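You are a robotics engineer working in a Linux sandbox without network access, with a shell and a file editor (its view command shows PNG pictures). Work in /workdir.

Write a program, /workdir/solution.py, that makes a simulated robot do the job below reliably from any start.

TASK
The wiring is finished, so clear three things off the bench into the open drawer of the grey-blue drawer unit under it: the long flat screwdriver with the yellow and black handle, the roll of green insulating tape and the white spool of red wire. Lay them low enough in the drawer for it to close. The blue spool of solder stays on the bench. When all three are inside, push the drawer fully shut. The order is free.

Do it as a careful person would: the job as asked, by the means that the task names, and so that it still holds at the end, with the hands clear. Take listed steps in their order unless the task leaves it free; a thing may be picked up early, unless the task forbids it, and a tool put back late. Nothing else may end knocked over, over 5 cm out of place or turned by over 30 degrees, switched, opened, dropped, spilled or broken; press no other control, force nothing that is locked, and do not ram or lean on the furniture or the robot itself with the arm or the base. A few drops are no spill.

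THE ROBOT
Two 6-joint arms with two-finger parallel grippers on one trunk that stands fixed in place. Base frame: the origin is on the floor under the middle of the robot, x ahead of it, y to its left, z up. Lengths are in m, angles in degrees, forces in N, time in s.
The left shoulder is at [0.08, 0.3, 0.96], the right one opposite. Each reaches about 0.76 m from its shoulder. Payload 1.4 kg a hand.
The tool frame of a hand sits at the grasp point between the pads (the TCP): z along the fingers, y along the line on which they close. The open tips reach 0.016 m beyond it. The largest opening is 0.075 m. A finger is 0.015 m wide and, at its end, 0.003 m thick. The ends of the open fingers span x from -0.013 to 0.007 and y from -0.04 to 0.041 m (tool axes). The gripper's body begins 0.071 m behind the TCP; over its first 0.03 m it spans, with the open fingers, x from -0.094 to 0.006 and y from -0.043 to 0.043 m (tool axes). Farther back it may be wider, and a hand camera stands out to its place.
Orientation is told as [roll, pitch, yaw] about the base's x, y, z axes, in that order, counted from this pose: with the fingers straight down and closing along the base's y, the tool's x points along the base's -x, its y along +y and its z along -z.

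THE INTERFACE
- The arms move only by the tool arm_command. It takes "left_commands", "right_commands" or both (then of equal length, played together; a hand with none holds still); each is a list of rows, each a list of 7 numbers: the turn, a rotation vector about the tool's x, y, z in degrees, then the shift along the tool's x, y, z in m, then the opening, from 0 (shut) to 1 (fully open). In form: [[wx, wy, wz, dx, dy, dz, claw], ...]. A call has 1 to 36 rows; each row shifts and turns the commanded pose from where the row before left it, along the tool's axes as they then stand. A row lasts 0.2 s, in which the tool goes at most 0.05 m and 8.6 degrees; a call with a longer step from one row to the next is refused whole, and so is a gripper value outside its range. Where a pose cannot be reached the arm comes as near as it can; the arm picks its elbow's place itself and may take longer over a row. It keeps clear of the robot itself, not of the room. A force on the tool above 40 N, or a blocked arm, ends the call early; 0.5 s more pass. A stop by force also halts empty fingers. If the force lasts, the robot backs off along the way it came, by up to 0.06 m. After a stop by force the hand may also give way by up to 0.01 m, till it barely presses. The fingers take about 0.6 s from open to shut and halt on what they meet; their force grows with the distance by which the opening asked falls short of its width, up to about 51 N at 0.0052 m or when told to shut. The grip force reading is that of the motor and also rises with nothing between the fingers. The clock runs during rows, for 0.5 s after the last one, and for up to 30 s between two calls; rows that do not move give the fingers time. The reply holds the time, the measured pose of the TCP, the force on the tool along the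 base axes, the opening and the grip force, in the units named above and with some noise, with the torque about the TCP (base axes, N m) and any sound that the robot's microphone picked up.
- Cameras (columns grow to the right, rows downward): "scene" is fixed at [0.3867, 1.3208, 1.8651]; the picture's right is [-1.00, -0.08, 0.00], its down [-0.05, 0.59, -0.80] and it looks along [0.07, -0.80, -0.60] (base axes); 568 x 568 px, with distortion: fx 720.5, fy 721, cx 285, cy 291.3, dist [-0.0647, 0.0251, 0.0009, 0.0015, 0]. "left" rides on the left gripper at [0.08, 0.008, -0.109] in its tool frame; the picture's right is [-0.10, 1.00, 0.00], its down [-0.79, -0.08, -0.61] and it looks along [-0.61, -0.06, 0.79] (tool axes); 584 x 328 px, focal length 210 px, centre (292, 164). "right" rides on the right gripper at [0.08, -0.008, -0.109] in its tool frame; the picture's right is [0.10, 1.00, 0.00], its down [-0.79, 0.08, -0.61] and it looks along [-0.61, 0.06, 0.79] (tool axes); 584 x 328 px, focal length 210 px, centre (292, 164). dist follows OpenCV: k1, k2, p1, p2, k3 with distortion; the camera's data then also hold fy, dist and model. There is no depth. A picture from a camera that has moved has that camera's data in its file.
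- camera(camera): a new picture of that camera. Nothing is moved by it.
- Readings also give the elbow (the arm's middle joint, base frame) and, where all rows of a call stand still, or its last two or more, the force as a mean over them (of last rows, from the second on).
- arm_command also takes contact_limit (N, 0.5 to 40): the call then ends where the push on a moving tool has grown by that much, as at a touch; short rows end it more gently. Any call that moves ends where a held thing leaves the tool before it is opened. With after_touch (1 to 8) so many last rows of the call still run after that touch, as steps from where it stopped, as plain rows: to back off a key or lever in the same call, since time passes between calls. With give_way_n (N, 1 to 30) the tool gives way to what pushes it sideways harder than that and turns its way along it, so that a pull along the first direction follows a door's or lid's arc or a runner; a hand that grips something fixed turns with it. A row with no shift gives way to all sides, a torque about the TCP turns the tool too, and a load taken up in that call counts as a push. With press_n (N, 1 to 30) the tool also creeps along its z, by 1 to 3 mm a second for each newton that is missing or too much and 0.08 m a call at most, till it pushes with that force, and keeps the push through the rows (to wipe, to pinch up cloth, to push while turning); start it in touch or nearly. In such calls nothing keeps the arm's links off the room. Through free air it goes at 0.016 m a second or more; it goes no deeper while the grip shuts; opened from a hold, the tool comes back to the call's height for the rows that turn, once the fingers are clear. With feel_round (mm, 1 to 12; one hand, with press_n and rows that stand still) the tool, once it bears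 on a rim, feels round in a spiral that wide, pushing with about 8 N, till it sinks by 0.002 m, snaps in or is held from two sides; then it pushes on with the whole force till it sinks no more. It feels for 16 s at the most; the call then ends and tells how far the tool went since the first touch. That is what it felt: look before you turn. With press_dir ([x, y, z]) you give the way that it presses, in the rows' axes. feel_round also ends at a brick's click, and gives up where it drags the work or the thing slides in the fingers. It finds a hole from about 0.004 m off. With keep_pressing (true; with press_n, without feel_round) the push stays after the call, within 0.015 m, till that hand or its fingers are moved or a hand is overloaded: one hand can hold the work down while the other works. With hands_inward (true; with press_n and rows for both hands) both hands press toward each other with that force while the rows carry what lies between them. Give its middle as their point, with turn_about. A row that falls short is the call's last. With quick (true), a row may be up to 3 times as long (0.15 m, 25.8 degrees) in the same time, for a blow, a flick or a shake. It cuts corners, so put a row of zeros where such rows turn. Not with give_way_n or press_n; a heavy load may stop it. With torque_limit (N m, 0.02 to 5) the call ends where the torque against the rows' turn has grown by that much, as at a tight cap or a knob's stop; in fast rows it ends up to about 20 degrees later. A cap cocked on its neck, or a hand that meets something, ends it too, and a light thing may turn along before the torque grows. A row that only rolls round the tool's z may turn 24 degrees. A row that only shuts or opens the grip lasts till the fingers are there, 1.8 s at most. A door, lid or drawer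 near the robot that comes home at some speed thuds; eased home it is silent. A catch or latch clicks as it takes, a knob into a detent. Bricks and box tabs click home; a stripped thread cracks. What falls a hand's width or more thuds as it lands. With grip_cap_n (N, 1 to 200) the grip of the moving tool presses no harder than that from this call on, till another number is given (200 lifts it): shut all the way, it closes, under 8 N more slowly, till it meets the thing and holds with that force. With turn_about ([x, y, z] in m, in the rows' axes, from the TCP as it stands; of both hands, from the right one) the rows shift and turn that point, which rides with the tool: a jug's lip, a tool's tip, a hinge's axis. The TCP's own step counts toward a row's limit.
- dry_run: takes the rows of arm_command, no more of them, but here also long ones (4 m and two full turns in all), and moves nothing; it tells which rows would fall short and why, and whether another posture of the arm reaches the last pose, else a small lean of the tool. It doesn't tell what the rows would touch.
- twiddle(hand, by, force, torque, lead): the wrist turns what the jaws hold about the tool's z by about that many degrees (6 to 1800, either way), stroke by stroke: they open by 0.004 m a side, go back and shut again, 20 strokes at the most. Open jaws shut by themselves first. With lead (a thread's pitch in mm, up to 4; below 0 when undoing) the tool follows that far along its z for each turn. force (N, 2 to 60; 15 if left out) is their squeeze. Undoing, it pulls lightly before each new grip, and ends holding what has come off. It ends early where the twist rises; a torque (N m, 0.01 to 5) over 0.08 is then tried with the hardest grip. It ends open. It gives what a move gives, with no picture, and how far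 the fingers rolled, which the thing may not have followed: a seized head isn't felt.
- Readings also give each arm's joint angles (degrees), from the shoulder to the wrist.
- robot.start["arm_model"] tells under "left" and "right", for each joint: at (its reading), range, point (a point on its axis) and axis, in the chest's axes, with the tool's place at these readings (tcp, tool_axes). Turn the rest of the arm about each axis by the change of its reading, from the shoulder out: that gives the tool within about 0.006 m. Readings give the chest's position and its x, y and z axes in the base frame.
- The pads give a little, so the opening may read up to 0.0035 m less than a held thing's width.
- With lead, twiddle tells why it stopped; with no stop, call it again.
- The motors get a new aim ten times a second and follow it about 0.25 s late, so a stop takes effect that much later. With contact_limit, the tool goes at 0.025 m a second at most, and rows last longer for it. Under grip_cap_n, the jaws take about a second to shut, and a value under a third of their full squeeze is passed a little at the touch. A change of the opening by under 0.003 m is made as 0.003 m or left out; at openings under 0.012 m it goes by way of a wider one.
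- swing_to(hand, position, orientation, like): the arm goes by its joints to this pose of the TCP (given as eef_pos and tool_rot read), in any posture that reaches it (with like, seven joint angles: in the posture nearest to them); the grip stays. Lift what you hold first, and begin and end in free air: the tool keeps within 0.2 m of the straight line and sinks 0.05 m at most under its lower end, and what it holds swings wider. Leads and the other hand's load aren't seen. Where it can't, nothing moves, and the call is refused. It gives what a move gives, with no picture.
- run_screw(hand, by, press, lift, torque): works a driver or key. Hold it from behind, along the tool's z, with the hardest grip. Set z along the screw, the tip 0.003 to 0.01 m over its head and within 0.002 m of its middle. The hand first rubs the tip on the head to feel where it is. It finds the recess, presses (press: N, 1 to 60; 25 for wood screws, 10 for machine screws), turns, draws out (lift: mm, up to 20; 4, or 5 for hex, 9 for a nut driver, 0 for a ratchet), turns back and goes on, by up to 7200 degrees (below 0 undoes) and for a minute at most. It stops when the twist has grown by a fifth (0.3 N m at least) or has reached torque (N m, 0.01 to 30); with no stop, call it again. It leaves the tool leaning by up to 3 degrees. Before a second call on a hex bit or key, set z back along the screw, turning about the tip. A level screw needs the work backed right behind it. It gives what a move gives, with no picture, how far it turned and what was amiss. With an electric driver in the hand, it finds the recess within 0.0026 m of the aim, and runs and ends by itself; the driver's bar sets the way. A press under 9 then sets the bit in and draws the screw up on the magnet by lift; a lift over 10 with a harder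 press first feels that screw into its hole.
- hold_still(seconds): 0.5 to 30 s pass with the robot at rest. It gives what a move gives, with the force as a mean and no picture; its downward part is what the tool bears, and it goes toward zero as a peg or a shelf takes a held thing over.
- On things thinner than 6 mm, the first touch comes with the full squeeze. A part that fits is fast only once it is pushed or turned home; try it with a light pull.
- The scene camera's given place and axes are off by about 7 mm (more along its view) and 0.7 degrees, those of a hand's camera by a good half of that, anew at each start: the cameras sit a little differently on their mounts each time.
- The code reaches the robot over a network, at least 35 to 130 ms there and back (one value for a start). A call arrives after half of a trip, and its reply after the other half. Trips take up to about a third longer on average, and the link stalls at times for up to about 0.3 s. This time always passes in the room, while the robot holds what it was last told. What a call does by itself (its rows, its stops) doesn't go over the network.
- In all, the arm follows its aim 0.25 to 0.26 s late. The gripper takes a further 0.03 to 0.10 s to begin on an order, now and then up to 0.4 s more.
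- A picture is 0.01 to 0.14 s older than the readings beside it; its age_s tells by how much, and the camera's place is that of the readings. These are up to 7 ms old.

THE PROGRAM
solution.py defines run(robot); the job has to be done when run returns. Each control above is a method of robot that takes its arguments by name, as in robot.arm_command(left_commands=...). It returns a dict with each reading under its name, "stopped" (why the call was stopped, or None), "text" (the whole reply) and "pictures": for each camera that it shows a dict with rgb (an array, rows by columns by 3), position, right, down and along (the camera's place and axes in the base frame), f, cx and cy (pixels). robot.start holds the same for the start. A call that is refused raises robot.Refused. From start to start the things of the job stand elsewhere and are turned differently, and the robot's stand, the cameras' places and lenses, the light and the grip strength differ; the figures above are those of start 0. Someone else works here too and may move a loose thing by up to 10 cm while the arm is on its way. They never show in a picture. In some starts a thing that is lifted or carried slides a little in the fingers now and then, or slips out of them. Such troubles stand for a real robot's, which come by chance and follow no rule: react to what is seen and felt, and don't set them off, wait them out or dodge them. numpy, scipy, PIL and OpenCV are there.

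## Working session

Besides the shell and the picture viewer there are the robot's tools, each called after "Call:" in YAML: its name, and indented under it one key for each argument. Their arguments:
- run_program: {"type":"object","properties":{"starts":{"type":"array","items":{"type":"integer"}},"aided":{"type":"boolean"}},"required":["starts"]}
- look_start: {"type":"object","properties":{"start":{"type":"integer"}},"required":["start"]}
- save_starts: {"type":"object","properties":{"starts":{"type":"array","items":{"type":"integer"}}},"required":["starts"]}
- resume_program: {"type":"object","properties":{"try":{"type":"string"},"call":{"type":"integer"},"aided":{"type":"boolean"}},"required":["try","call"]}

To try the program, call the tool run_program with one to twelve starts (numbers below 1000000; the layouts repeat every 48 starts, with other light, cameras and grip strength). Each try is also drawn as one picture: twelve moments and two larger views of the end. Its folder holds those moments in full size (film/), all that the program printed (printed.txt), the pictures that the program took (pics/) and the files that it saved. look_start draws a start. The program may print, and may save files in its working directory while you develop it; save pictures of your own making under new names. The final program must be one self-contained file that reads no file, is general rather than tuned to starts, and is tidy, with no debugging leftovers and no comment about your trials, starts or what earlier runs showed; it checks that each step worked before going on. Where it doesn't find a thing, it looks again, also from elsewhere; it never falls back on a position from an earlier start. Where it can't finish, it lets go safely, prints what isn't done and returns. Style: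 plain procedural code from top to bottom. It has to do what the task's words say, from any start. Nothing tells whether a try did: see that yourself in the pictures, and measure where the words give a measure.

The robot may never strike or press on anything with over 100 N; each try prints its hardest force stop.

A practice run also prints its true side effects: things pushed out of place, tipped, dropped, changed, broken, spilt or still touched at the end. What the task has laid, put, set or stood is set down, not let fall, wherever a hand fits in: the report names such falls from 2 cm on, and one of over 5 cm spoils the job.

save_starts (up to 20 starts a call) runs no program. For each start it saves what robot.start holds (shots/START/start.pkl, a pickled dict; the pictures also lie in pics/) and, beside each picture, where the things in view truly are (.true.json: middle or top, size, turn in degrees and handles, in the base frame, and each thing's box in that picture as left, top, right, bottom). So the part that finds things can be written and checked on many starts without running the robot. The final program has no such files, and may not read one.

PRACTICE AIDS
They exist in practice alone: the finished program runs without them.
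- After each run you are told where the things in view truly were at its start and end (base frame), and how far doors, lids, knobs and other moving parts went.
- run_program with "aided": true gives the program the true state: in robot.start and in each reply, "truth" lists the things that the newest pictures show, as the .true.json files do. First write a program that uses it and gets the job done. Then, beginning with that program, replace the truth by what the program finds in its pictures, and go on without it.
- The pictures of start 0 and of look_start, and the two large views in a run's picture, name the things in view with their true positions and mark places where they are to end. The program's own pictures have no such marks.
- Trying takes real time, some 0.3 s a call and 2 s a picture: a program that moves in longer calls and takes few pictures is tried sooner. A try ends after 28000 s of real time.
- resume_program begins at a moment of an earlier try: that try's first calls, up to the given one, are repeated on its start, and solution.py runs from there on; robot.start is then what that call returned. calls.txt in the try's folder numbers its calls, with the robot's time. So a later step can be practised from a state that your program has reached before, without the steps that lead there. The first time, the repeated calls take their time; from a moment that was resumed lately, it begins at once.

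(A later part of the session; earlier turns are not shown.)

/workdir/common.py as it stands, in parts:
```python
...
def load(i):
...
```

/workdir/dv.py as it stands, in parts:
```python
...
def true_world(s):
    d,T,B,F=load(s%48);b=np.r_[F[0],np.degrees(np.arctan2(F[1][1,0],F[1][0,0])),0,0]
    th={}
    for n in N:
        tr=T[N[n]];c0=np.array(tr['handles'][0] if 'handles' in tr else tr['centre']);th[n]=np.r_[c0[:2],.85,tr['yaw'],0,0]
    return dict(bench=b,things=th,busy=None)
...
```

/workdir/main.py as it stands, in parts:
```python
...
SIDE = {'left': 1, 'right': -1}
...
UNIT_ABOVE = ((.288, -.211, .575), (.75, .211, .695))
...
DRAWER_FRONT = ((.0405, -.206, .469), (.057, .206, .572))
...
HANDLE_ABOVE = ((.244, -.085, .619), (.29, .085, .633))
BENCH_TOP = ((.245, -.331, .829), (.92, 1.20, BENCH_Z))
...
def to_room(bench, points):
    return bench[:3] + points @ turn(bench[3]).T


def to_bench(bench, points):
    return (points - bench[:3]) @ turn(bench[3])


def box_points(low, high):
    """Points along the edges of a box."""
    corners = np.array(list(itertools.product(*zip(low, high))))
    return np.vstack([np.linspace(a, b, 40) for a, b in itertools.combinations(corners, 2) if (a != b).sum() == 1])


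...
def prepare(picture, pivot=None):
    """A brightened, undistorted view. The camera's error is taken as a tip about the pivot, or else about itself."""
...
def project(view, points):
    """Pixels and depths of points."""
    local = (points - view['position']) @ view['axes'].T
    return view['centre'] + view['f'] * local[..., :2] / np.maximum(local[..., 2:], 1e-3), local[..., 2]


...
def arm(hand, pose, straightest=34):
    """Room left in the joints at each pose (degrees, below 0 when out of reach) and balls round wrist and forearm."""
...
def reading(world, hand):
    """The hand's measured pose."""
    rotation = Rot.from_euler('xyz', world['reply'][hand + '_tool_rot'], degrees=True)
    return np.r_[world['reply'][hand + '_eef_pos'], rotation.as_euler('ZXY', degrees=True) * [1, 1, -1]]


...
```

```bash
cd /workdir && sed -n 420,800p main.py
```

```text
# Clearance. Moving bodies are sets of balls (x, y, z, radius), standing ones are upright blocks.

def arm(hand, pose, straightest=34):
    """Room left in the joints at each pose (degrees, below 0 when out of reach) and balls round wrist and forearm."""
    x, y, z = np.moveaxis(axes(pose), -1, 0)
    hub = pose[..., :3] - HAND_LENGTH * z - HAND_OFFSET * x
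    span = hub - shoulder(hand)
    out = span * [1, 1, 0] / np.linalg.norm(span[..., :2], axis=-1, keepdims=True)
    pitch = np.arctan2((z * out).sum(-1), -z[..., 2])[..., None]
    motor = out * np.cos(pitch) + UP * np.sin(pitch)
    wrist = hub - WRIST_LINK * (out * np.sin(pitch) - UP * np.cos(pitch))
    r, h = ((wrist - shoulder(hand)) * out).sum(-1) - .02, wrist[..., 2] - shoulder(hand)[2]
    bend = np.arccos(np.clip((r * r + h * h - UPPER_ARM ** 2 - FOREARM ** 2) / (2 * UPPER_ARM * FOREARM), -1, 1))
    lean = np.arctan2(r, h) - np.arctan2(FOREARM * np.sin(bend), UPPER_ARM + FOREARM * np.cos(bend))
    elbow = shoulder(hand) + .02 * out + UPPER_ARM * (np.sin(lean)[..., None] * out + np.cos(lean)[..., None] * UP)
    roll = np.arctan2((y * motor).sum(-1), -(x * motor).sum(-1))
    swing = np.arctan2(out[..., 1], out[..., 0])
    bend, lean, pitch, roll, swing = np.degrees([bend, lean, pitch[..., 0], roll, swing])
    room = np.min([bend - straightest, 145 - bend, 110 - lean, 110 - abs(roll), 110 - abs(swing),
                   82 - abs(166.25 - pitch - lean - bend)], axis=0)
    middles = [hub + .03 * motor, hub + .063 * motor, (hub + wrist) / 2, *np.linspace(wrist, elbow, 6)]
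    return room, np.insert(np.stack(middles, -2), 3, .042, axis=-1)


def gripper(width):
    """Balls in the tool's frame that cover the fingers, the gripper's body and its camera."""
    chains = [np.linspace((-.0435, 0, -.105, .032), (-.0435, 0, -.17, .032), 3),
              np.linspace((0, 0, -.145, .009), (.06, 0, -.125, .009), 3), [(.087, 0, -.118, .024)]]
    for side in (1, -1):
        tip, root, body = side * (width / 2 + .002), side * (width / 2 + .023), side * .028
        chains += [np.linspace((.004, tip, .013, .003), (.002, root, -.06, .006), 5),
                   np.linspace((-.005, tip, .013, .003), (-.085, root, -.06, .006), 5),
                   np.linspace((-.02, root, -.06, .006), (-.06, root, -.06, .006), 2),
                   np.linspace((-.012, body, -.085, .018), (-.078, body, -.085, .018), 3)]
    return np.vstack(chains)


def carried(pose, balls):
    """Balls that are given in the tool's frame, at each pose."""
    spots = pose[..., None, :3] + balls[..., :3] @ np.swapaxes(axes(pose), -1, -2)
    return np.concatenate([spots, np.broadcast_to(balls[..., 3:], spots.shape[:-1] + (1,))], -1)


def moved(balls, shifts):
    """The balls after each of these shifts."""
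    return balls + np.insert(shifts[..., None, :3], 3, 0, -1)


def thing_balls(name, state):
    """Balls that cover a thing in each state. They swell toward the screwdriver's tip, which may droop in the grip."""
    if name in LONG:
        balls = np.vstack([np.linspace((-.028, 0, .016, .016), (.045, 0, .014, .014), 4),
                           np.linspace((.08, 0, .01, .006), (.164, 0, .022, .022), 5)])
        balls[:, :3] = propped(name, balls[:, :3])
    elif name in FLAT:
        balls = np.insert(rings((HEIGHT[name] / 2, .022))[::6], 3, .0095, axis=1)
    else:
        balls = np.insert(lying(name, rings((0, .031 - WIDTH[name] / 2)))[::6], 3, WIDTH[name] / 2, axis=1)
    return carried(state * [1, 1, 1, 1, 0, 0], balls * [-1, 1, -1, 1])


def block(state, box, rounding=0):
    """A box that is given in the frame of a state, as (middle, yaw, half sizes, radius of its upright edges)."""
    middle = np.mean(box, 0)
    return np.r_[state[:3] + turn(state[3]) @ middle, state[3], box[1] - middle - [rounding, rounding, 0], rounding]


def thing_blocks(name, state):
    if name in LONG:
        collar, tip = propped(name, np.array([(.06, .017, .032), (.168, .004, .016)]))
        return [block(state, ((-.044, -.017, 0), collar), .005), block(state, ((.05, -.004, 0), tip))]
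    if name in FLAT:
        return [block(state, ((-.031, -.031, 0), (.031, .031, HEIGHT[name])), .031)]
    return [block(state, ((-WIDTH[name] / 2, -.031, 0), (WIDTH[name] / 2, .031, .062)))]


def obstacles(world, but=None, pushed=0):
    """Blocks that the whole hand keeps clear of (the trunk last), and the two tops that the fingertips may touch."""
    bench = world['bench']
    drawer = bench + level_step(bench[3], pushed)
    blocks = [block(bench, box) for box in (UNIT_BELOW, UNIT_ABOVE, HANDLE_ABOVE, BACK_OF_BENCH)]
    blocks += [block(drawer, box) for box in DRAWER_WALLS + [DRAWER_FRONT, HANDLE]]
    blocks += [part for name, state in world['things'].items() if name != but for part in thing_blocks(name, state)]
    blocks += [block(np.zeros(6), box) for box in TRUNK]
    return blocks, [block(bench, BENCH_TOP), block(drawer, DRAWER_FLOOR)]


def gap(balls, blocks):
    """The least distance from each set of balls to any of the blocks."""
    x, y, z, radius = np.moveaxis(np.float32(balls), -1, 0)
    least = np.full(x.shape, 1, np.float32)
    for cx, cy, cz, yaw, hx, hy, hz, rounding in np.float32(blocks):
        c, s = np.cos(np.radians(yaw)), np.sin(np.radians(yaw))
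        u, v, w = abs((x - cx) * c + (y - cy) * s) - hx, abs((y - cy) * c - (x - cx) * s) - hy, abs(z - cz) - hz
        flat = np.hypot(np.maximum(u, 0), np.maximum(v, 0)) + np.minimum(np.maximum(u, v), 0) - rounding
        distance = np.hypot(np.maximum(flat, 0), np.maximum(w, 0)) + np.minimum(np.maximum(flat, w), 0)
        least = np.minimum(least, distance)
    return (least - radius).min(-1)


def clearance(hand, pose, width, blocks, tops, straightest=34):
    """The least gap between arm and room at each pose (-1 out of reach), less an allowance for the hand's lean."""
    room, links = arm(hand, pose, straightest)
    balls = gripper(width)
    lever = np.linalg.norm(balls[:, :3] * [1, 0, 1], axis=1)
    balls[:, 3] += .06 * np.minimum(lever, .15)
    balls = np.concatenate([carried(pose[room > 0], balls[lever.argsort()]), links[room > 0]], -2)
    result = np.full(room.shape, -1.)
    result[room > 0] = np.minimum(gap(balls, blocks), gap(balls[:, (lever < .05).sum():], tops))
    return result


# Planning

def holding(name, state, angles, grip):
    """Poses at which the fingers, turned by these angles, stand round a thing."""
    pose = np.concatenate([np.broadcast_to(state[..., :3], angles.shape), angles], -1)
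    pose[..., :3] += turn(state[..., 3]) @ propped(name, np.insert(grip['hold'], 1, 0))
    pose[..., :3] -= .006 * np.sin(np.radians(angles[..., 2:])) * turn(angles[..., 0])[..., 0]
    return pose


def grasps(world, hand, name, sense, grip):
    """The best grasp of a thing for each tilt of the fingers, and their scores. sense: the heading from its axis."""
    state, (blocks, tops) = world['things'][name], obstacles(world, name)
    headings = np.arange(-150, 151, 10) if name in FLAT else [wrap(state[3] + sense)]
    banks = np.arange(-40, 41, 5) if name in LONG else [0]
    poses = holding(name, state, grid(headings, banks, np.arange(-10 if stored(state) else 5, 46, 5)), grip)
    clear = clearance(hand, line(backed(poses, HOVER), poses, 3), grip['opening'], blocks, tops).min(1)
    if stored(state):
        ascent = line(hovering(poses), aloft(hovering(poses)), 12)
        clear = np.minimum(clear, clearance(hand, ascent, grip['opening'], blocks, tops).min(1))
        clear = np.minimum(clear, gap(moved(thing_balls(name, state), ascent - poses[:, None]), blocks + tops).min(1))
    heading, bank, tilt = poses[:, 3:].T
    score = (np.minimum(clear, .015) + .0004 * np.minimum(arm(hand, poses)[0], 15)
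             - .00003 * abs(wrap(heading - bearing(hand, state)[0])) - .00001 * bank ** 2
             - .0012 * np.maximum(abs(bank) - 17, 0) - .0003 * np.maximum(abs(tilt - 22) - 10, 0))
    groups = [np.flatnonzero((tilt == value) & (clear > .002)) for value in np.unique(tilt)]
    best = [group[score[group].argmax()] for group in groups if len(group)]
    return poses[best], score[best]


def way_in(bench, place, gate_x):
    """The four poses by which a hand comes from above the bench's edge down to a place in the drawer."""
    way = np.repeat(place[..., None, :], 4, -2)
    way[..., :2, :3] += (gate_x - to_bench(bench, place[..., :3])[..., None, :1]) * turn(bench[3])[:, 0]
    way[..., 2] += [.403, .093, .041, 0]
    return way


def plan_storing(world, hand, name, sense, grip):
    """The best grasp of a thing with a matching way into the drawer that leaves room for the others, or None."""
    takes, merits = grasps(world, hand, name, sense, grip)
    if not len(takes):
        return None
    bench, (blocks, tops), long = world['bench'], obstacles(world, name), name in LONG
    form = thing(name) if long else name
    inside = [thing(other) for other, state in world['things'].items() if stored(state)]
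    kept = [thing_blocks(other, np.r_[to_room(bench, np.array(spot)), 0])[0]
            for other, spot in CORNERS.items() if other not in inside + [thing(name)]]

    # Score each place (x, y, heading, bank, tilt) with the grasp that lets the thing come down most nearly level.
    options = grid(np.arange(.12, .225, .015), np.arange(-.12, .121, .02), np.arange(-140, 141, 10),
                   np.arange(-30, 31, 10) if long else [-10, 0, 10], np.arange(0, 46, 5))
    misfit = abs(options[:, 4:] - takes[:, 5] + PROPPED.get(name, 0) * np.cos(np.radians(sense)))
    pairing = np.where(misfit > (10 if long else 20), -1, merits - (.0008 if long else .0004) * misfit)
    score = pairing.max(1) - (.00005 if long else .0003) * abs(options[:, 3])
    if not long:
        score -= .15 * np.linalg.norm(options[:, :2] - CORNERS[thing(name)][:2], axis=1)
        score -= .006 * (abs(options[:, 1]) > .11)

    # Keep the best places at which the thing and the hand fit.
    states = np.c_[to_room(bench, np.insert(options[:, :2], 2, FLOOR_Z, 1)), options[:, 2] - sense, 0 * options[:, :2]]
    places = holding(form, states, options[:, 2:], grip)
    fits = np.full(len(options), -1.)
    k = np.flatnonzero((score > -.5) & (arm(hand, places)[0] > 0))
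    fits[k] = gap(thing_balls(form, states[k]), blocks + kept)
    k = k[fits[k] > .004]
    fits[k] = np.minimum(fits[k] + .004, clearance(hand, places[k], grip['opening'], blocks, tops))
    k = k[np.argsort(-(score + np.minimum(fits, .025))[k])[:120]]
    if not len(k):
        return None

    # Add the clearance on the way down to each. Of equal ways, the one well inside the drawer's front is taken.
    ways = np.stack([way_in(bench, places[k], x) for x in (.09, .12, .15)], 1)
    top, gate, above, _ = np.moveaxis(ways, 2, 0)
    steps = np.concatenate([line(top, gate, 10), line(gate, above, 4)[:, :, 1:]], 2)
    load = moved(thing_balls(form, states[k])[:, None, None], steps - places[k, None, None])
    passing = np.minimum(clearance(hand, steps, grip['opening'], blocks, tops), gap(load, blocks + tops) + .004).min(2)
    clear = np.minimum(fits[k], passing.max(1))
    total = score[k] + np.minimum(clear, .025)
    n = total.argmax()
    if clear[n] < .004:
        return None
    paired, gate = pairing[k[n]].argmax(), (passing[n] + [0, .003, .001]).argmax()
    return dict(grip, score=total[n], hand=hand, grasp=takes[paired], merit=merits[paired],
                way=ways[n, gate], form=form, state=states[k[n]])


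def best_storing(world, name):
    """The best plan of either hand for storing a thing, or None. A grip on the thin shaft is the last resort."""
    if name in LONG:
        senses, grips = [0, 180], [BY_HANDLE, BY_COLLAR, BY_NECK] if stored(world['things'][name]) else [BY_HANDLE]
    else:
        senses, heights = ([0], [.019]) if name in FLAT else ([90, -90], [.05, .062])
        opening = min(WIDTH[name] + .024, FULL_OPENING)
        grips = [dict(hold=(0, height), width=WIDTH[name], opening=opening) for height in heights]
    plans = [plan_storing(world, hand, name, *way) for hand, *way in itertools.product(SIDE, senses, grips)]
    return max(filter(None, plans), default=None,
               key=lambda plan: (plan['width'] > .01, plan['score'] + .003 * (plan['hand'] == world['busy'])))


def plan_pull(world, name):
    """A way to slide a far thing nearer with the shut fingertips, or None. After a miss the next spot is favoured."""
    state, (blocks, tops), best = world['things'][name], obstacles(world, name), None
    for hand in SIDE:
        toward, distance = bearing(hand, state)
        across = turn(state[3] + np.copysign(90, wrap(toward - state[3])))[:, 0]
        away_and_aside = turn(toward).T[:2] if name in FLAT else [across, turn(state[3])[:, 0]]
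        spots = np.roll(PRESS_SPOTS[name], -world['misses'][name], 0) @ away_and_aside
        spot, side, bank, swerve, length = grid(np.arange(len(spots)), [1, -1], np.arange(30, 76, 3),
                                                np.arange(-75, 76, 15), np.arange(.03, .15, .02)).T
        tips = state[:3] + spots[spot.astype(int)] + HEIGHT[name] * UP
        first = backed(np.c_[tips, toward + 90 * side, -side * bank, 0 * bank], .015)
        shift = -length[:, None] * turn(toward + swerve)[:, :, 0]
        last = first + np.c_[shift, 0 * shift]
        clear = np.minimum(clearance(hand, line(first, last, 3), 0, blocks, tops, 12).min(1) + .01,
                           gap(moved(thing_balls(name, state), line(shift / 4, shift, 4)), blocks).min(1))
        far, ends = bearing(hand, state[:3] + shift)[1], to_bench(world['bench'], state[:3] + shift)
        score = (np.minimum(clear, .02) + .001 * np.minimum(arm(hand, first)[0], 8) - .4 * np.maximum(far, .57)
                 - .05 * length - .0002 * bank - .003 * spot - .0001 * abs(swerve)
                 - .00001 * abs(first[:, 3] - world['aim'][hand][3]))
        score[(clear < .002) | (ends[:, :2] < [.30, -.27]).any(1) | (far > distance - .015) | (distance < .575)] = -1
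        if name == 'screwdriver':
            score[-shift @ across < .85 * length] = -1
        k = score.argmax()
        if score[k] > (best['score'] if best else -1):
            best = dict(score=score[k], hand=hand, first=first[k], last=last[k])
    return best


def awkwardness(hand, states):
    """How hard the screwdriver is to take in each state, by its distance and the least bank that reaches its handle."""
    angles = grid([0, 180], np.arange(-30, 31, 10), [15, 25, 35])
    poses = holding('screwdriver', states[:, None], angles + states[:, None, 3:] * [1, 0, 0], BY_HANDLE)
    banks = np.where(arm(hand, poses)[0] > 5, abs(angles[:, 1]), 40).min(1)
    return .0008 * banks + .4 * np.maximum(bearing(hand, states)[1], .57)


def plan_draw(world, name, least_merit):
    """A way to draw and turn the far screwdriver, by its handle or its shaft, to where it is easy to take, or None."""
    bench, state, (blocks, tops), best = world['bench'], world['things'][name], obstacles(world, name), None
    x, y, turned = grid([.32, .35, .38], np.arange(-.2, .5, .04), np.arange(-60, 61, 20)).T
    overhang = np.maximum(-np.cos(np.radians(state[3] + turned - bench[3])), 0)
    ends = np.c_[to_room(bench, np.c_[x + .04 * overhang, y, BENCH_Z + 0 * x]), state[3] + turned, 0 * x, 0 * x]
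    length = np.linalg.norm((ends - state)[:, :3], axis=1)
    body = gap(thing_balls(name, line(state, ends, 9)[:, 1:]), blocks).min(1)
    for hand in SIDE:
        gain = awkwardness(hand, state[None]) - awkwardness(hand, ends)
        k = np.flatnonzero((body > .005) & (gain > .008) & (length < .25))
        for sense, grip in itertools.product((0, 180), [BY_HANDLE] + BY_SHAFT):
            takes, merits = grasps(world, hand, name, sense, grip)
            if not len(k) or not len(takes) or merits.max() < least_merit:
                continue
            grasp = takes[merits.argmax()]
            lasts = holding(name, ends[k], grasp[3:] + np.outer(turned[k], [1, 0, 0]), grip)
            clear = clearance(hand, raised(line(grasp, lasts, 6), .01), grip['opening'], blocks, tops).min(1) + .01
            score = (merits.max() + np.minimum(np.minimum(clear, body[k]), .02) - awkwardness(hand, ends[k])
                     - .04 * length[k] - .00005 * abs(turned[k]) - .05 * grip['hold'][0])
            score[clear < .005] = -1
            n = score.argmax()
            if score[n] > (best['score'] if best else -1):
                best = dict(grip, score=score[n], hand=hand, grasp=grasp, last=lasts[n], state=ends[k[n]])
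    return best


def plan_nearer(world, name):
    """A way to bring a thing nearer, by the busy hand if it can, or None. A doubtful grasp is the last resort."""
    if name != 'screwdriver':
        return plan_pull(world, name) if name in FLAT else None
    ways = filter(None, [plan_draw(world, name, -.008), plan_pull(world, name)])
    return max(ways, key=lambda plan: plan['hand'] == world['busy'], default=None) or plan_draw(world, name, -1)


def plan_push(world, hands):
    """Hand and poses for pushing the drawer's front with the shut fingertips, beside its handle, or None."""
    yaw, best = world['bench'][3], None
    options = grid([-.14, .14], [-120, -105, -90, -75, 75, 90, 105, 120],
                   [-12, -6, 0, 15, 30, 45], [0, 15, 30], [45, 55, 65], [0, 15, 30])
    y, heading, first_bank, first_tilt, last_bank, last_tilt = options.T
    tips = to_room(world['bench'], np.c_[DRAWER_FRONT[0][0] + 0 * y, y, .542 + 0 * y])
    first = backed(np.c_[tips, yaw + heading, -np.sign(heading) * first_bank, first_tilt], .016)
    last = backed(np.c_[tips, yaw + heading, -np.sign(heading) * last_bank, last_tilt], .016) + level_step(yaw, TRAVEL)
    start = first - level_step(yaw, .035)
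    for hand in hands:
        clear = clearance(hand, line(aloft(start), start, 9), 0, *obstacles(world)).min(1)
        for share in np.linspace(0, 1, 5):
            blocks, tops = obstacles(world, pushed=share * TRAVEL)
            here = clearance(hand, first + share * (last - first), 0, blocks[-len(TRUNK):], blocks + tops)
            clear = np.minimum(clear, here + .015 * (1 - share))
        room = arm(hand, line(first, last, 5))[0].min(1)
        pointing = (axes(first) + axes(last))[:, :, 2] @ turn(yaw)[:, 0]
        score = np.minimum(clear, .02) + .0007 * np.minimum(room, 15) + .01 * pointing
        k = score.argmax()
        if clear[k] > 0 and score[k] > (best['score'] if best else -1):
            best = dict(score=score[k], hand=hand, start=start[k], first=first[k], last=last[k])
    return best


def plan_look(world, spot):
    """Hand and pose for a slanting look at a spot on the bench or in the drawer, or None."""
    options = grid(np.arange(-120, 121, 15), [0], [10, 25, 40], [.3, .35, .42, .5])
    poses, distance = np.c_[0 * options[:, :3], options[:, :3]], options[:, 3]
    poses[:, :3] = spot - np.einsum('nij,nj->ni', axes(poses), CAMERA + distance[:, None] * [-.26, 0, .97])
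    blocks, tops = obstacles(world)
    clear = [clearance(hand, line(aloft(poses), poses, 5), 0, blocks + tops, tops).min(1) for hand in SIDE]
    scores = np.minimum(clear, .035) - .03 * distance - .0002 * abs(poses[:, 5] - 25)
    which, k = np.unravel_index(scores.argmax(), scores.shape)
    return (list(SIDE)[which], poses[k]) if scores.max() > 0 else None


def route(world, hand, goal, load=None):
    """A curve from the hand's aim to a pose, within reach and clear of the room. A load stays over bench and drawer."""
    start, share = world['aim'][hand], np.linspace(0, 1, 17)[:, None]
    bows = grid(BOWS, BOWS, [0, .06, .14], [-.5, 0, .5])
    middles = (start + goal) / 2 + np.c_[bows[:, :3], bows[:, 3:] * (goal - start)[3:]]
    paths = (1 - share) ** 2 * start + 2 * share * (1 - share) * middles[:, None] + share ** 2 * goal
    room = arm(hand, paths)[0]
    length = np.linalg.norm(np.diff(paths[..., :3], axis=1), axis=2).sum(1)
    cost = length + .02 * abs(bows[:, 3]) + .1 * bows[:, 2] + (np.maximum(14 - room, 0) ** 2).mean(1) / 100
    if load is not None:
        x, y, _ = np.moveaxis(to_bench(world['bench'], paths[..., :3]), -1, 0)
        cost += np.mean(~((x > .28) & (y > -.29) | (x > .085) & (abs(y) < .135)), 1)
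    k = np.argsort(cost)[:200]
    blocks, tops = obstacles(world)
    clear = np.where(room[k] > 0, clearance(hand, paths[k], FULL_OPENING, blocks + tops, tops), .02)
    if load is not None:
        clear = np.minimum(clear, gap(carried(paths[k], load), blocks + tops))
    return paths[k[np.argmin(cost[k] + (np.maximum(.035 - clear, 0) ** 2).mean(1) * 4000)], 1:]


# Moving

def reading(world, hand):
    """The hand's measured pose."""
    rotation = Rot.from_euler('xyz', world['reply'][hand + '_tool_rot'], degrees=True)
    return np.r_[world['reply'][hand + '_eef_pos'], rotation.as_euler('ZXY', degrees=True) * [1, 1, -1]]


def lag(world, hand):
    """How far the hand rests short of its aim (x, y, z)."""
    return (world['aim'][hand] - reading(world, hand))[:3]


def move(robot, world, hand, path, opening=None, step=.03, **options):
    """Moves the hand's aim to a pose or through several, by so much a row. False if it was stopped or fell short."""
    if opening is not None:
        world['claw'][hand] = opening / FULL_OPENING
    path = np.vstack([world['aim'][hand], path])
    legs = np.diff(path, axis=0)
    effort = np.maximum(np.linalg.norm(legs[:, :3], axis=1) / step, abs(legs[:, 3:]).sum(1) / 7 + 1e-6)
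    effort = np.r_[0, effort.cumsum()]
    marks = np.linspace(0, effort[-1], int(effort[-1]) + 2)
    poses = np.stack([np.interp(marks, effort, column) for column in path.T], 1)
    frames = axes(poses)
    turns = Rot.from_matrix(frames[:-1].transpose(0, 2, 1) @ frames[1:]).as_rotvec(degrees=True)
    shifts = np.einsum('nij,ni->nj', frames[:-1], np.diff(poses[:, :3], axis=0))
    rows = np.c_[turns, shifts, np.full(len(turns), world['claw'][hand])]
    for k in range(0, len(rows), 36):
        try:
            world['reply'] = robot.arm_command(**{hand + '_commands': rows[k:k + 36].tolist()}, **options)
        except robot.Refused:
            world['aim'][hand] = poses[k]
            return False
        if world['reply']['stopped'] or 'out of reach' in world['reply']['text']:
            world['aim'][hand] = reading(world, hand)
            return False
    world['aim'][hand] = path[-1]
    return True
```

```bash
cd /workdir && sed -n 800,1200p main.py
```

```text
    return True


def lift(robot, world, hand, height, opening=None, step=.03):
    """Moves the hand's aim straight up, or down for a height below 0."""
    return move(robot, world, hand, raised(world['aim'][hand], height), opening, step)


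def reach(robot, world, hand, goal, step=.015, tolerance=.004):
    """Moves until the reading itself is at the goal, aiming beyond it by what the soft joints lag."""
    for _ in range(3):
        if not move(robot, world, hand, goal + np.r_[np.clip(lag(world, hand), -.02, .02), 0, 0, 0], step=step):
            return False
        if np.linalg.norm((goal - reading(world, hand))[:3]) < tolerance:
            break
    return True


def travel(robot, world, hand, goal, opening):
    """Takes an empty hand through the free air above the bench's level, after the other one has made room."""
    if world['busy'] not in (None, hand):
        park(robot, world)
    world['busy'] = hand
    for _ in range(2):
        if np.any(abs(world['aim'][hand] - reading(world, hand)) > [.035, .035, .035, 5, 5, 5]):
            world['aim'][hand] = reading(world, hand)
        if world['aim'][hand][2] < BENCH_Z:
            move(robot, world, hand, aloft(world['aim'][hand]))
        if move(robot, world, hand, route(world, hand, aloft(goal)), opening):
            return goal[2] >= CARRY_Z or move(robot, world, hand, goal)
    return False


def resting(hand):
    return np.r_[shoulder(hand) + [.12, .26 * SIDE[hand], .03], 65 * SIDE[hand], 0, 0]


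def park(robot, world):
    """Takes the hand that is at work back to the robot's side."""
    if world['busy']:
        travel(robot, world, world['busy'], resting(world['busy']), 0)
        world['busy'] = None


def carry(robot, world, hand, pose, load):
    """Takes a load to a pose: on a curve above the bench's level, else straight, and slowly near a support."""
    heights = np.array([world['aim'][hand][2], pose[2]])
    if heights.min() > BENCH_Z + .05:
        return move(robot, world, hand, route(world, hand, pose, load), step=.02)
    return move(robot, world, hand, pose, step=.025 if np.ptp(heights) > .15 else .012)


# Looking

def overview(robot):
    return prepare(robot.camera(camera='scene')['pictures']['scene'])


def look(robot, world, hand):
    """A new view from a hand, corrected by the surest measure of its camera's mount so far."""
    picture = robot.camera(camera=hand)['pictures'][hand]
    pose, width = reading(world, hand), world['reply'][hand + '_width']
    world['mount'][hand] = max(world['mount'][hand], mount_error(picture, pose, width), key=lambda mount: mount[1])
    return hand_view(picture, pose, width, world['mount'][hand][0])


def sight(world, views, name, level=BENCH_Z):
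    """Notes where a thing lies, averaged over the views that agree. Gives its state as seen, or None."""
    before = world['things'].get(name)
    fits = [locate(view, name, world['bench'], level, before) for view in views]
    best, found = max(fits, key=lambda f: f[1])
    expected = found > 0 and before is not None and shifted(name, best, before) < .055
    if found < (.4 if expected else .55) - (.09 if level == FLOOR_Z else 0):
        return None
    agreeing = [state for state, match in fits if match > .8 * found and np.linalg.norm((state - best)[:2]) < .07]
    best[:3] = np.mean(agreeing, 0)[:3]
    world['things'][name] = np.r_[best[:2], level, best[3], 0, 0]
    return best


def survey(robot, world):
    """Finds the furniture and the things, from up to three pairs of viewpoints. False if the furniture isn't found."""
    for hand in SIDE:
        lift(robot, world, hand, .08, 0)
    for ahead, aside, height in ((.30, .17, .97), (.26, .08, 1.0), (.34, .26, 1.02)):
        near, wide = [], []
        for hand, side in SIDE.items():
            between = [.325, .39 * side, .98, 20 * side, 0, 0]
            move(robot, world, hand, [between, [.42, .22 * side, 1.10, -12 * side, 0, 25]])
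            wide.append(look(robot, world, hand))
            move(robot, world, hand, [ahead, aside * side, height, -25 * side, 0, 0])
            near.append(look(robot, world, hand))
            move(robot, world, hand, [between, resting(hand)])
        scene = overview(robot)
        world['bench'] = find_furniture(scene, near, wide)
        if world['bench'] is not None:
            for name in FORMS:
                sight(world, [scene], name)
                sight(world, [scene] + near + wide, name)
            return True
    return False


def likeliest_form(world, view, name, level):
    """The form of a thing that fits a view best with the least camera error. Its noted state passes to that form."""
    before, scores = world['things'].pop(name, None), {name: 0}
    for form in FORMS[thing(name)]:
        if level == FLOOR_Z or form not in PROPPED:
            state, found = locate(view, form, world['bench'], level, before)
            if found:
                scores[form] = found - min(.006 * state[4:] @ state[4:], .25) + .04 * (form == name)
    form = max(scores, key=scores.get)
    if before is not None:
        world['things'][form] = before
    return form


def recheck(robot, world, hand, name):
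    """Looks at a thing from where the hand is. Gives its state as seen, or None if it is gone or in another form."""
    view, level = look(robot, world, hand), world['things'][name][2]
    form = likeliest_form(world, view, name, level) if level == FLOOR_Z else name
    state = sight(world, [view], form, level)
    if state is None:
        del world['things'][form]
    return state if form == name else None


def inspect(robot, world, name, spot):
    """Goes to look for a thing round a spot. Gives the form in which it is seen; if none, it is forgotten."""
    plan = plan_look(world, spot)
    if plan:
        travel(robot, world, *plan, 0)
        view = look(robot, world, plan[0])
        name = likeliest_form(world, view, name, spot[2])
        if sight(world, [view], name, spot[2]) is not None:
            return name
    world['things'].pop(name, None)
    return None


def search(robot, world, name):
    """Looks for a lost thing all over the bench and the drawer, every other time with the scene camera first."""
    world['searches'][name] += 1
    if world['searches'][name] % 2:
        park(robot, world)
        if sight(world, [overview(robot)], name) is not None:
            return
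    for spot in to_room(world['bench'], np.array(SEARCH_SPOTS)):
        if inspect(robot, world, name, spot):
            return


# Handling

def in_grip(world, plan):
    """Whether the fingers stand as far apart as the thing is wide."""
    return max(plan['width'] - .012, .0015) < world['reply'][plan['hand'] + '_width'] < plan['width'] + .009


def let_go(robot, world, name, plan):
    """Opens the fingers at a thing that lies on its support, draws them back and looks at it again."""
    hand = plan['hand']
    lift(robot, world, hand, .006, plan['opening'], step=.002)
    move(robot, world, hand, hovering(world['aim'][hand]), step=.02)
    recheck(robot, world, hand, name)


def take(robot, world, name, plan):
    """Closes in on a thing by sight and grips it. False if it has moved or the grip missed."""
    hand, planned = plan['hand'], world['things'][name]
    if not travel(robot, world, hand, hovering(plan['grasp']), plan['opening']):
        return False
    state = recheck(robot, world, hand, name)
    if state is None or shifted(name, state, planned) > .02:
        return False
    for stage, distance in enumerate((.035, 0, 0)):
        turned = 0 if name in FLAT else wrap(state[3] - planned[3])
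        goal = holding(name, state, plan['grasp'][3:] + [turned, 0, 0], plan)
        miss = (goal - reading(world, hand))[:3] @ axes(goal)
        if stage == 2 and (np.all(abs(miss) < [.006, .004, .006]) or lag(world, hand)[2] < -.016):
            break
        reach(robot, world, hand, backed(goal, distance), .01, .004 if distance else np.inf)
        seen = sight(world, [look(robot, world, hand)], name, planned[2])
        if (seen is None and distance) or (seen is not None and shifted(name, seen, state) > .025):
            move(robot, world, hand, hovering(goal))
            return False
        state = state if seen is None else seen
    pressed = -lag(world, hand)[2]
    if pressed > .017:
        lift(robot, world, hand, pressed - .015)
    move(robot, world, hand, world['aim'][hand], 0, grip_cap_n=GRIP_N[thing(name)])
    if in_grip(world, plan):
        return True
    let_go(robot, world, name, plan)
    return False


def pull_nearer(robot, world, name, plan):
    """Slides a thing toward the robot with the shut fingertips on its top, unless it has moved."""
    hand, planned, shift = plan['hand'], world['things'][name], plan['last'] - plan['first']
    back = level_step(bearing(hand, planned)[0], -1)
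    if not travel(robot, world, hand, raised(plan['first'] + .07 * back, .07), 0):
        return
    state = recheck(robot, world, hand, name)
    if state is None or shifted(name, state, planned) > .035:
        return
    reach(robot, world, hand, raised(plan['first'] + (state - planned) * [1, 1, .5, 0, 0, 0] + .015 * back, .03))
    state = recheck(robot, world, hand, name)
    if state is not None and shifted(name, state, planned) < .045:
        error = (state - planned) * [1, 1, 1, 0, 0, 0]
        reach(robot, world, hand, raised(plan['first'] + error, .008), .008)
        if lift(robot, world, hand, -.028, step=.006):
            move(robot, world, hand, world['aim'][hand] + shift - error * (1 - UPWARD), step=.008)
            world['things'][name] = planned + shift
        lift(robot, world, hand, .06, step=.012)
    move(robot, world, hand, raised(world['aim'][hand] + .05 * back, .04))
    state = recheck(robot, world, hand, name) if name in world['things'] else None
    if state is not None and shifted(name, state, planned) < .015:
        world['misses'][name] += 1


def draw_nearer(robot, world, name, plan):
    """Grips the screwdriver and draws it over the bench."""
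    hand = plan['hand']
    if take(robot, world, name, plan):
        eased = raised(reading(world, hand), .012)
        move(robot, world, hand, [eased, np.r_[plan['last'][:2], eased[2], plan['last'][3:]]], step=.01)
        world['things'][name] = plan['state']
        let_go(robot, world, name, plan)


def set_down(robot, world, hand, width, pose, aside):
    """Lowers the held thing to about a pose until it is felt to rest, eases off, lets go and lifts the hand.

    If it comes to rest well above that pose, it has met something, and is lowered again a step aside.
    """
    for steps in range(3):
        spot = pose + steps * aside
        if steps:
            move(robot, world, hand, [raised(spot - aside, .075), raised(spot, .075)], step=.01)
        move(robot, world, hand, raised(spot, .032), step=.008)
        free = max(lag(world, hand)[2], -.004)
        for _ in range(11):
            if free - lag(world, hand)[2] > .005 or not lift(robot, world, hand, -.005):
                break
        if reading(world, hand)[2] - pose[2] < .026:
            break
    lift(robot, world, hand, .007)
    move(robot, world, hand, world['aim'][hand], min(width + .014, FULL_OPENING))
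    move(robot, world, hand, raised(backed(world['aim'][hand], .015), .04), step=.01)


def store(robot, world, name, plan):
    """Lays the held thing in the drawer and checks it there. If it slips out or the way is barred, the hand returns."""
    hand, way, grasp, state = plan['hand'], plan['way'], reading(world, plan['hand']), world['things'].pop(name)
    load = thing_balls(name, state)
    load[:, :3] = (load[:, :3] - grasp[:3]) @ axes(grasp)
    way_out = [hovering(grasp), aloft(hovering(grasp))] if stored(state) else [raised(backed(grasp, .03), .042)]
    stops = way_out + list(way[:3])
    for k, pose in enumerate(stops):
        if not (carry(robot, world, hand, pose, load) and in_grip(world, plan)):
            for passed in reversed(stops[:k]):
                carry(robot, world, hand, passed, load)
            if in_grip(world, plan):
                set_down(robot, world, hand, plan['width'], grasp, 0)
            move(robot, world, hand, hovering(grasp), plan['opening'], step=.015)
            sight(world, [look(robot, world, hand)], name, state[2])
            return
    form = plan['form']
    side = np.sign(to_bench(world['bench'], thing_balls(form, plan['state'])[:, :3])[:, 1].mean())
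    set_down(robot, world, hand, plan['width'], way[3], level_step(world['bench'][3] - 90, .02 * side))
    world['things'][form] = plan['state']
    views = [look(robot, world, hand)]
    move(robot, world, hand, way[1], step=.015)
    views.append(look(robot, world, hand))
    if sight(world, views, form, FLOOR_Z) is None:
        form = inspect(robot, world, form, plan['state'][:3])
    if form and form not in PROPPED:
        world['laid'].add(thing(name))


def lay_again(robot, world, name):
    """Takes up a thing that has fallen into the drawer and lays it down. Where no hand fits in, it stays as it lies."""
    plan = best_storing(world, name)
    world['retakes'][thing(name)] += 1
    if world['retakes'][thing(name)] > RETAKES:
        world['laid'].add(thing(name))
    elif plan is None:
        inspect(robot, world, name, world['things'][name][:3])
    elif take(robot, world, name, plan):
        store(robot, world, name, plan)


def clear_one(robot, world, names):
    """Stores the thing that is easiest to store, or else brings one nearer, or else takes a closer look at them."""
    plans = {name: plan for name in names if (plan := best_storing(world, name))}
    handy = [name for name in plans if plans[name]['merit'] + .002 * world['pulls'][name] > GOOD_GRASP]
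    easiest = max(handy or plans, key=lambda name: plans[name]['score'], default=None)
    if not handy or plans[easiest]['score'] < GOOD_PLAN:
        for name in sorted(names, key=lambda name: world['pulls'][name] // 4):
            plan = name not in handy and plan_nearer(world, name)
            if plan:
                world['pulls'][name] += 1
                bring_nearer = draw_nearer if 'grasp' in plan else pull_nearer
                bring_nearer(robot, world, name, plan)
                return
    if easiest is None:
        world['impasses'] += 1
        for name in names:
            inspect(robot, world, name, world['things'][name][:3])
    elif take(robot, world, easiest, plans[easiest]):
        store(robot, world, easiest, plans[easiest])


def shut_drawer(robot, world, hands):
    """Pushes the drawer until it goes no farther. True if its catch clicked or it stands where a shut drawer does."""
    plan, inward = plan_push(world, hands), level_step(world['bench'][3], 1)
    if plan is None or not travel(robot, world, plan['hand'], plan['start'], 0):
        return False
    hand, clicked, usual_lag = plan['hand'], False, .02
    if reach(robot, world, hand, plan['start']):
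        stroke = line(plan['first'], plan['last'] - .02 * inward, 8)
        creep = stroke[-1] + np.outer(np.arange(1, 19) * .005, inward)
        for pose in [*stroke, *creep]:
            before = reading(world, hand)
            going = move(robot, world, hand, pose, step=.008)
            clicked = clicked or 'click' in world['reply']['text']
            behind, stalled = lag(world, hand) @ inward[:3], (reading(world, hand) - before) @ inward < .002
            if not going or behind > .07 or (stalled and (clicked or behind > usual_lag + .02)):
                break
            if not stalled:
                usual_lag = max(usual_lag, min(behind, .04))
    short = (plan['last'] - reading(world, hand)) @ inward
    move(robot, world, hand, plan['start'], step=.02)
    return clicked or short < .012


# The job

def run(robot):
    world = dict(reply=robot.start, busy=None, claw=dict.fromkeys(SIDE, 1),
                 mount=dict.fromkeys(SIDE, (np.zeros(3), .4)), things={}, laid=set(),
                 pulls=Counter(), misses=Counter(), searches=Counter(), retakes=Counter(), impasses=0)
    world['aim'] = {hand: reading(world, hand) for hand in SIDE}
    if not survey(robot, world):
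        print('Not done: the drawer was not found, so nothing was moved.')
        return

    for _ in range(ROUNDS):
        known = [thing(name) for name in world['things']]
        lost = [name for name in FORMS if name not in known and world['searches'][name] < RETRIES]
        for name in lost:
            search(robot, world, name)
        waiting = [name for name in world['things'] if thing(name) not in world['laid']]
        fallen = [name for name in waiting if stored(world['things'][name])]
        if fallen:
            lay_again(robot, world, fallen[0])
        elif waiting and world['impasses'] < RETRIES:
            clear_one(robot, world, waiting)
        elif not lost:
            break

    inside = [thing(name) for name, state in world['things'].items() if stored(state) and name not in PROPPED]
    missing = [name for name in FORMS if name not in inside]
    if missing:
        print('Not done: the drawer stays open. Not lying low in it: the ' + ' and the '.join(missing) + '.')
    elif not any(shut_drawer(robot, world, hands) for hands in (SIDE, ['right'], ['left'])):
        print('Not done: all three things are in the drawer, but it did not shut fully.')
    park(robot, world)
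```

View /workdir/runs/041_start167/pics/243_scene.png

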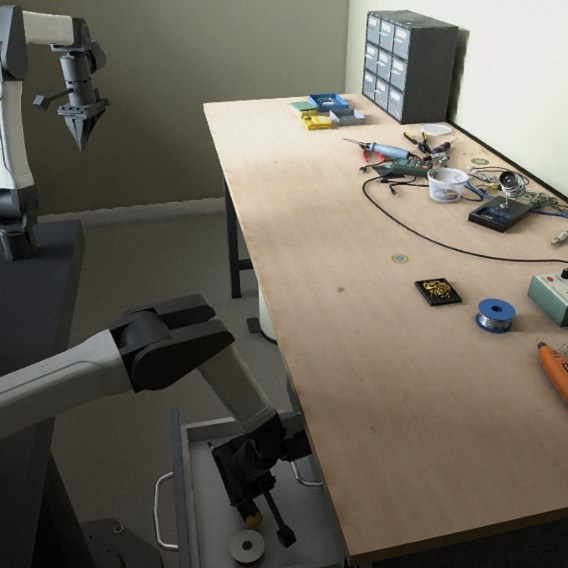

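```bash
cd /workdir && cat dv.py && ls runs/041_start167 runs/041_start167/pics | tail -30 && cat runs/041_start167/calls.txt | tail -12 && cat runs/041_start167/printed.txt | tail -30; grep -n "leant" -r runs/040_start167/trace.txt | cut -c1-400
```

```text
from common import *
import glob,time
exec(open('main.py').read())
N={'tape':'insulating tape','spool':'spool of red wire','screwdriver':'flat screwdriver'}
def logs(pat='runs/009_start*'):
    for f in sorted(glob.glob(pat)):
        try: L=pickle.load(open(f+'/log.pkl','rb'))
        except Exception as e: continue
        s=int(f.split('start')[-1]);_,T0,_,F=load(s%48)
        for t,c,r in L:
            T=dict(T0);T.update({x['name']:x for x in r.get('truth',[])})
            yield s,t,c,r,T,F
def pose(r,h):
    return np.array(r[h+'_eef_pos']),Rot.from_euler('xyz',r[h+'_tool_rot'],degrees=True).as_matrix()@FINGERS_DOWN
def draw(v,parts,st,ground,im=None,k=1,col=(0,255,255)):
    if im is None: im=cv2.resize(v['rgb'][:,:,::-1],None,fx=k,fy=k,interpolation=cv2.INTER_CUBIC)
    P,n,ch=outline(v,parts,st,ground)
    for u in shown(v,P,st)[0]: cv2.circle(im,tuple(int(x) for x in ((u+.5)*k-.5).round()),1,col,-1)
    return im
def true_world(s):
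    d,T,B,F=load(s%48);b=np.r_[F[0],np.degrees(np.arctan2(F[1][1,0],F[1][0,0])),0,0]
    th={}
    for n in N:
        tr=T[N[n]];c0=np.array(tr['handles'][0] if 'handles' in tr else tr['centre']);th[n]=np.r_[c0[:2],.85,tr['yaw'],0,0]
    return dict(bench=b,things=th,busy=None)
def hv(c,r):
    if c=='scene': return prepare(r['pictures'][c])
    return hand_view(r['pictures'][c],reading(dict(reply=r['reading']),c),r['reading'][c+'_width'],np.zeros(3))
def getlog(run): return pickle.load(open(f'runs/{run}/log.pkl','rb'))
runs/041_start167:
calls.txt
film
film.png
pics
printed.txt
solution.py

runs/041_start167/pics:
243_scene.json
243_scene.png
244_left.json
244_left.png
245_right.json
245_right.png
197 365.3 s arm_command
198 368.5 s arm_command
199 370.4 s arm_command
200 371.4 s arm_command
201 372.2 s arm_command
202 373.0 s arm_command
203 373.8 s arm_command
204 374.6 s arm_command
205 374.7 s camera
206 374.8 s camera
207 374.9 s camera
208 376.1 s hold_still
time_s: 376.1
left_eef_pos: [0.1795, 0.5608, 0.9885]
left_tool_rot: [0.2, -0.4, 64.9]
left_force: [0.3, -1.2, -0.5]
left_mean force: [-0.33, -1.12, -0.07]
left_wrist_torque: [0.0, 0.02, -0.03]
left_width: 0.0
left_grasp_force: 45.8
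left_joint angles: [-65.3, 12.5, 0.0, 88.6, 78.5, 90.2, -0.4]
left_elbow: [0.0918, 0.37, 1.218]
right_eef_pos: [0.4351, -0.1294, 0.5381]
right_tool_rot: [0.5, -28.9, 109.9]
right_force: [-9.9, -1.5, 7.4]
right_mean force: [-9.15, -1.94, 7.49]
right_wrist_torque: [-0.05, -0.01, -0.01]
right_width: 0.031
right_grasp_force: 34.7
right_joint angles: [18.6, 82.6, 0.0, 79.5, 19.1, 61.1, -91.7]
right_elbow: [0.3271, -0.21, 0.994]
the right forearm leant on something, up to 12 N
chest position: [-0.0004, -0.0, 0.9601]
chest axes: [[1.0, 0.0, 0.0004], [0.0, 1.0, 0.0], [-0.0004, 0.0, 1.0]]
412:    #203 >> ['the right forearm leant on something, up to 6 N']
414:    #204 >> ['the right forearm leant on something, up to 12 N']
416:    #205 >> ['the right forearm leant on something, up to 22 N', 'stopped in row 1 (right hand): the arm was blocked; the commanded pose is now the measured one']
430:  #212 >> ['the right forearm leant on something, up to 13 N']
```

```bash
cd /workdir && python -c "
from PIL import Image
im=Image.open('runs/041_start167/pics/243_scene.png').crop((150,330,380,568)).resize((920,952),Image.LANCZOS)
import numpy as np
a=np.asarray(im).astype(float)
a=255*(a/255)**0.55
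Image.fromarray(a.astype('uint8')).save('pics/a.png')
"
```

```text
(no output)
```

View /workdir/pics/a.png

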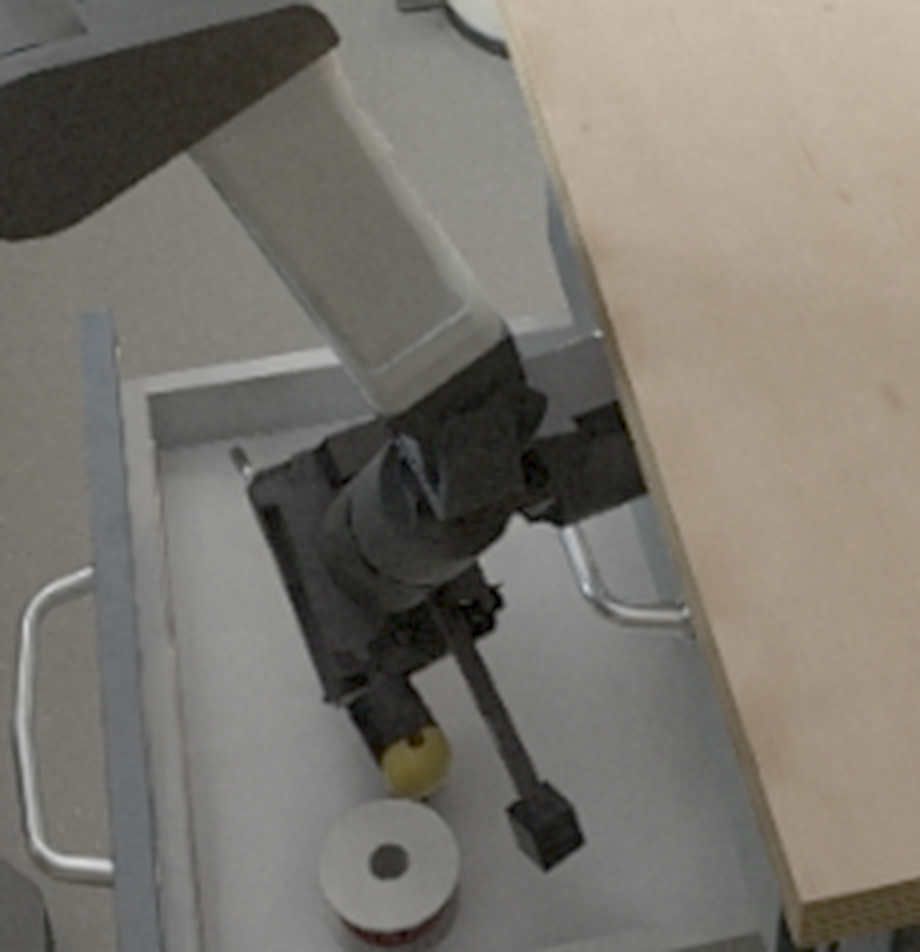

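```bash
cd /workdir && cat > t60.py <<'E'
from dv import *
import json
from PIL import Image
def loadpic(p):
    j=json.load(open(p+'.json')); j['rgb']=np.array(Image.open(p+'.png').convert('RGB')); return j
pic=loadpic('runs/041_start167/pics/243_scene')
print({k:v for k,v in pic.items() if k!='rgb'})
v=prepare(pic)
rep=dict(left_eef_pos=[0.1795, 0.5608, 0.9885],left_tool_rot=[0.2, -0.4, 64.9],right_eef_pos=[0.4351, -0.1294, 0.5381],right_tool_rot=[0.5, -28.9, 109.9])
K=4
a=v['rgb'].astype(float);a=(255*(a/255)**.55).astype('uint8')
im=cv2.resize(a[:,:,::-1],None,fx=K,fy=K,interpolation=cv2.INTER_CUBIC)
W=true_world(167)
print(W['bench'])
for h in SIDE:
    p=reading(dict(reply=rep),h)
    room,b=arm(h,p)
    print(h,p,room);print(np.c_[to_bench(W['bench'],b[:,:3]),b[:,3]].round(3))
    px,d=project(v,b[:,:3])
    for u,dd,r in zip(px,d,b[:,3]):
        cv2.circle(im,tuple(int(x) for x in (u+.5)*K),int(r*v['f'][0]/dd*K),(0,255,255),1)
for box in (UNIT_ABOVE,HANDLE_ABOVE,BENCH_TOP,DRAWER_FRONT):
    for u in project(v,to_room(W['bench'],box_points(*box)))[0]:
        cv2.circle(im,tuple(int(x) for x in (u+.5)*K),1,(0,0,255),-1)
cv2.imwrite('pics/a.jpg',np.hstack([im[0:1100,0:600],im[1172:2272,600:1500]]))
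E
python t60.py
```

```text
{'position': [0.3864, -0.7496, 1.3992], 'right': [0.9782, -0.2076, 0.0], 'down': [-0.1173, -0.5525, -0.8252], 'along': [0.1713, 0.8072, -0.5648], 'f': 547.4, 'cx': 285.0, 'cy': 291.3, 'fy': 547.7, 'dist': [-0.0647, 0.0251, 0.0009, 0.0015, 0], 'model': 'radial', 'age_s': 0.103}
[ 0.275 -0.12   0.     0.     0.     0.   ]
left [ 0.1795      0.5608      0.9885     64.90139626  0.19999513  0.40000244] 3.5967543897057794
[[-0.064  0.746  1.156  0.042]
 [-0.051  0.776  1.156  0.042]
 [-0.077  0.719  1.192  0.042]
 [-0.077  0.718  1.229  0.042]
 [-0.098  0.673  1.227  0.042]
 [-0.119  0.627  1.225  0.042]
 [-0.141  0.581  1.222  0.042]
 [-0.162  0.535  1.22   0.042]
 [-0.183  0.49   1.218  0.042]]
right [  0.4351      -0.1294       0.5381     110.14164589   0.43773097
  28.90092307] 18.193535567651068
[[ 0.204 -0.039  0.704  0.042]
 [ 0.236 -0.029  0.703  0.042]
 [ 0.177 -0.048  0.742  0.042]
 [ 0.177 -0.048  0.779  0.042]
 [ 0.152 -0.057  0.822  0.042]
 [ 0.127 -0.065  0.865  0.042]
 [ 0.102 -0.073  0.908  0.042]
 [ 0.077 -0.082  0.951  0.042]
 [ 0.052 -0.09   0.994  0.042]]
```

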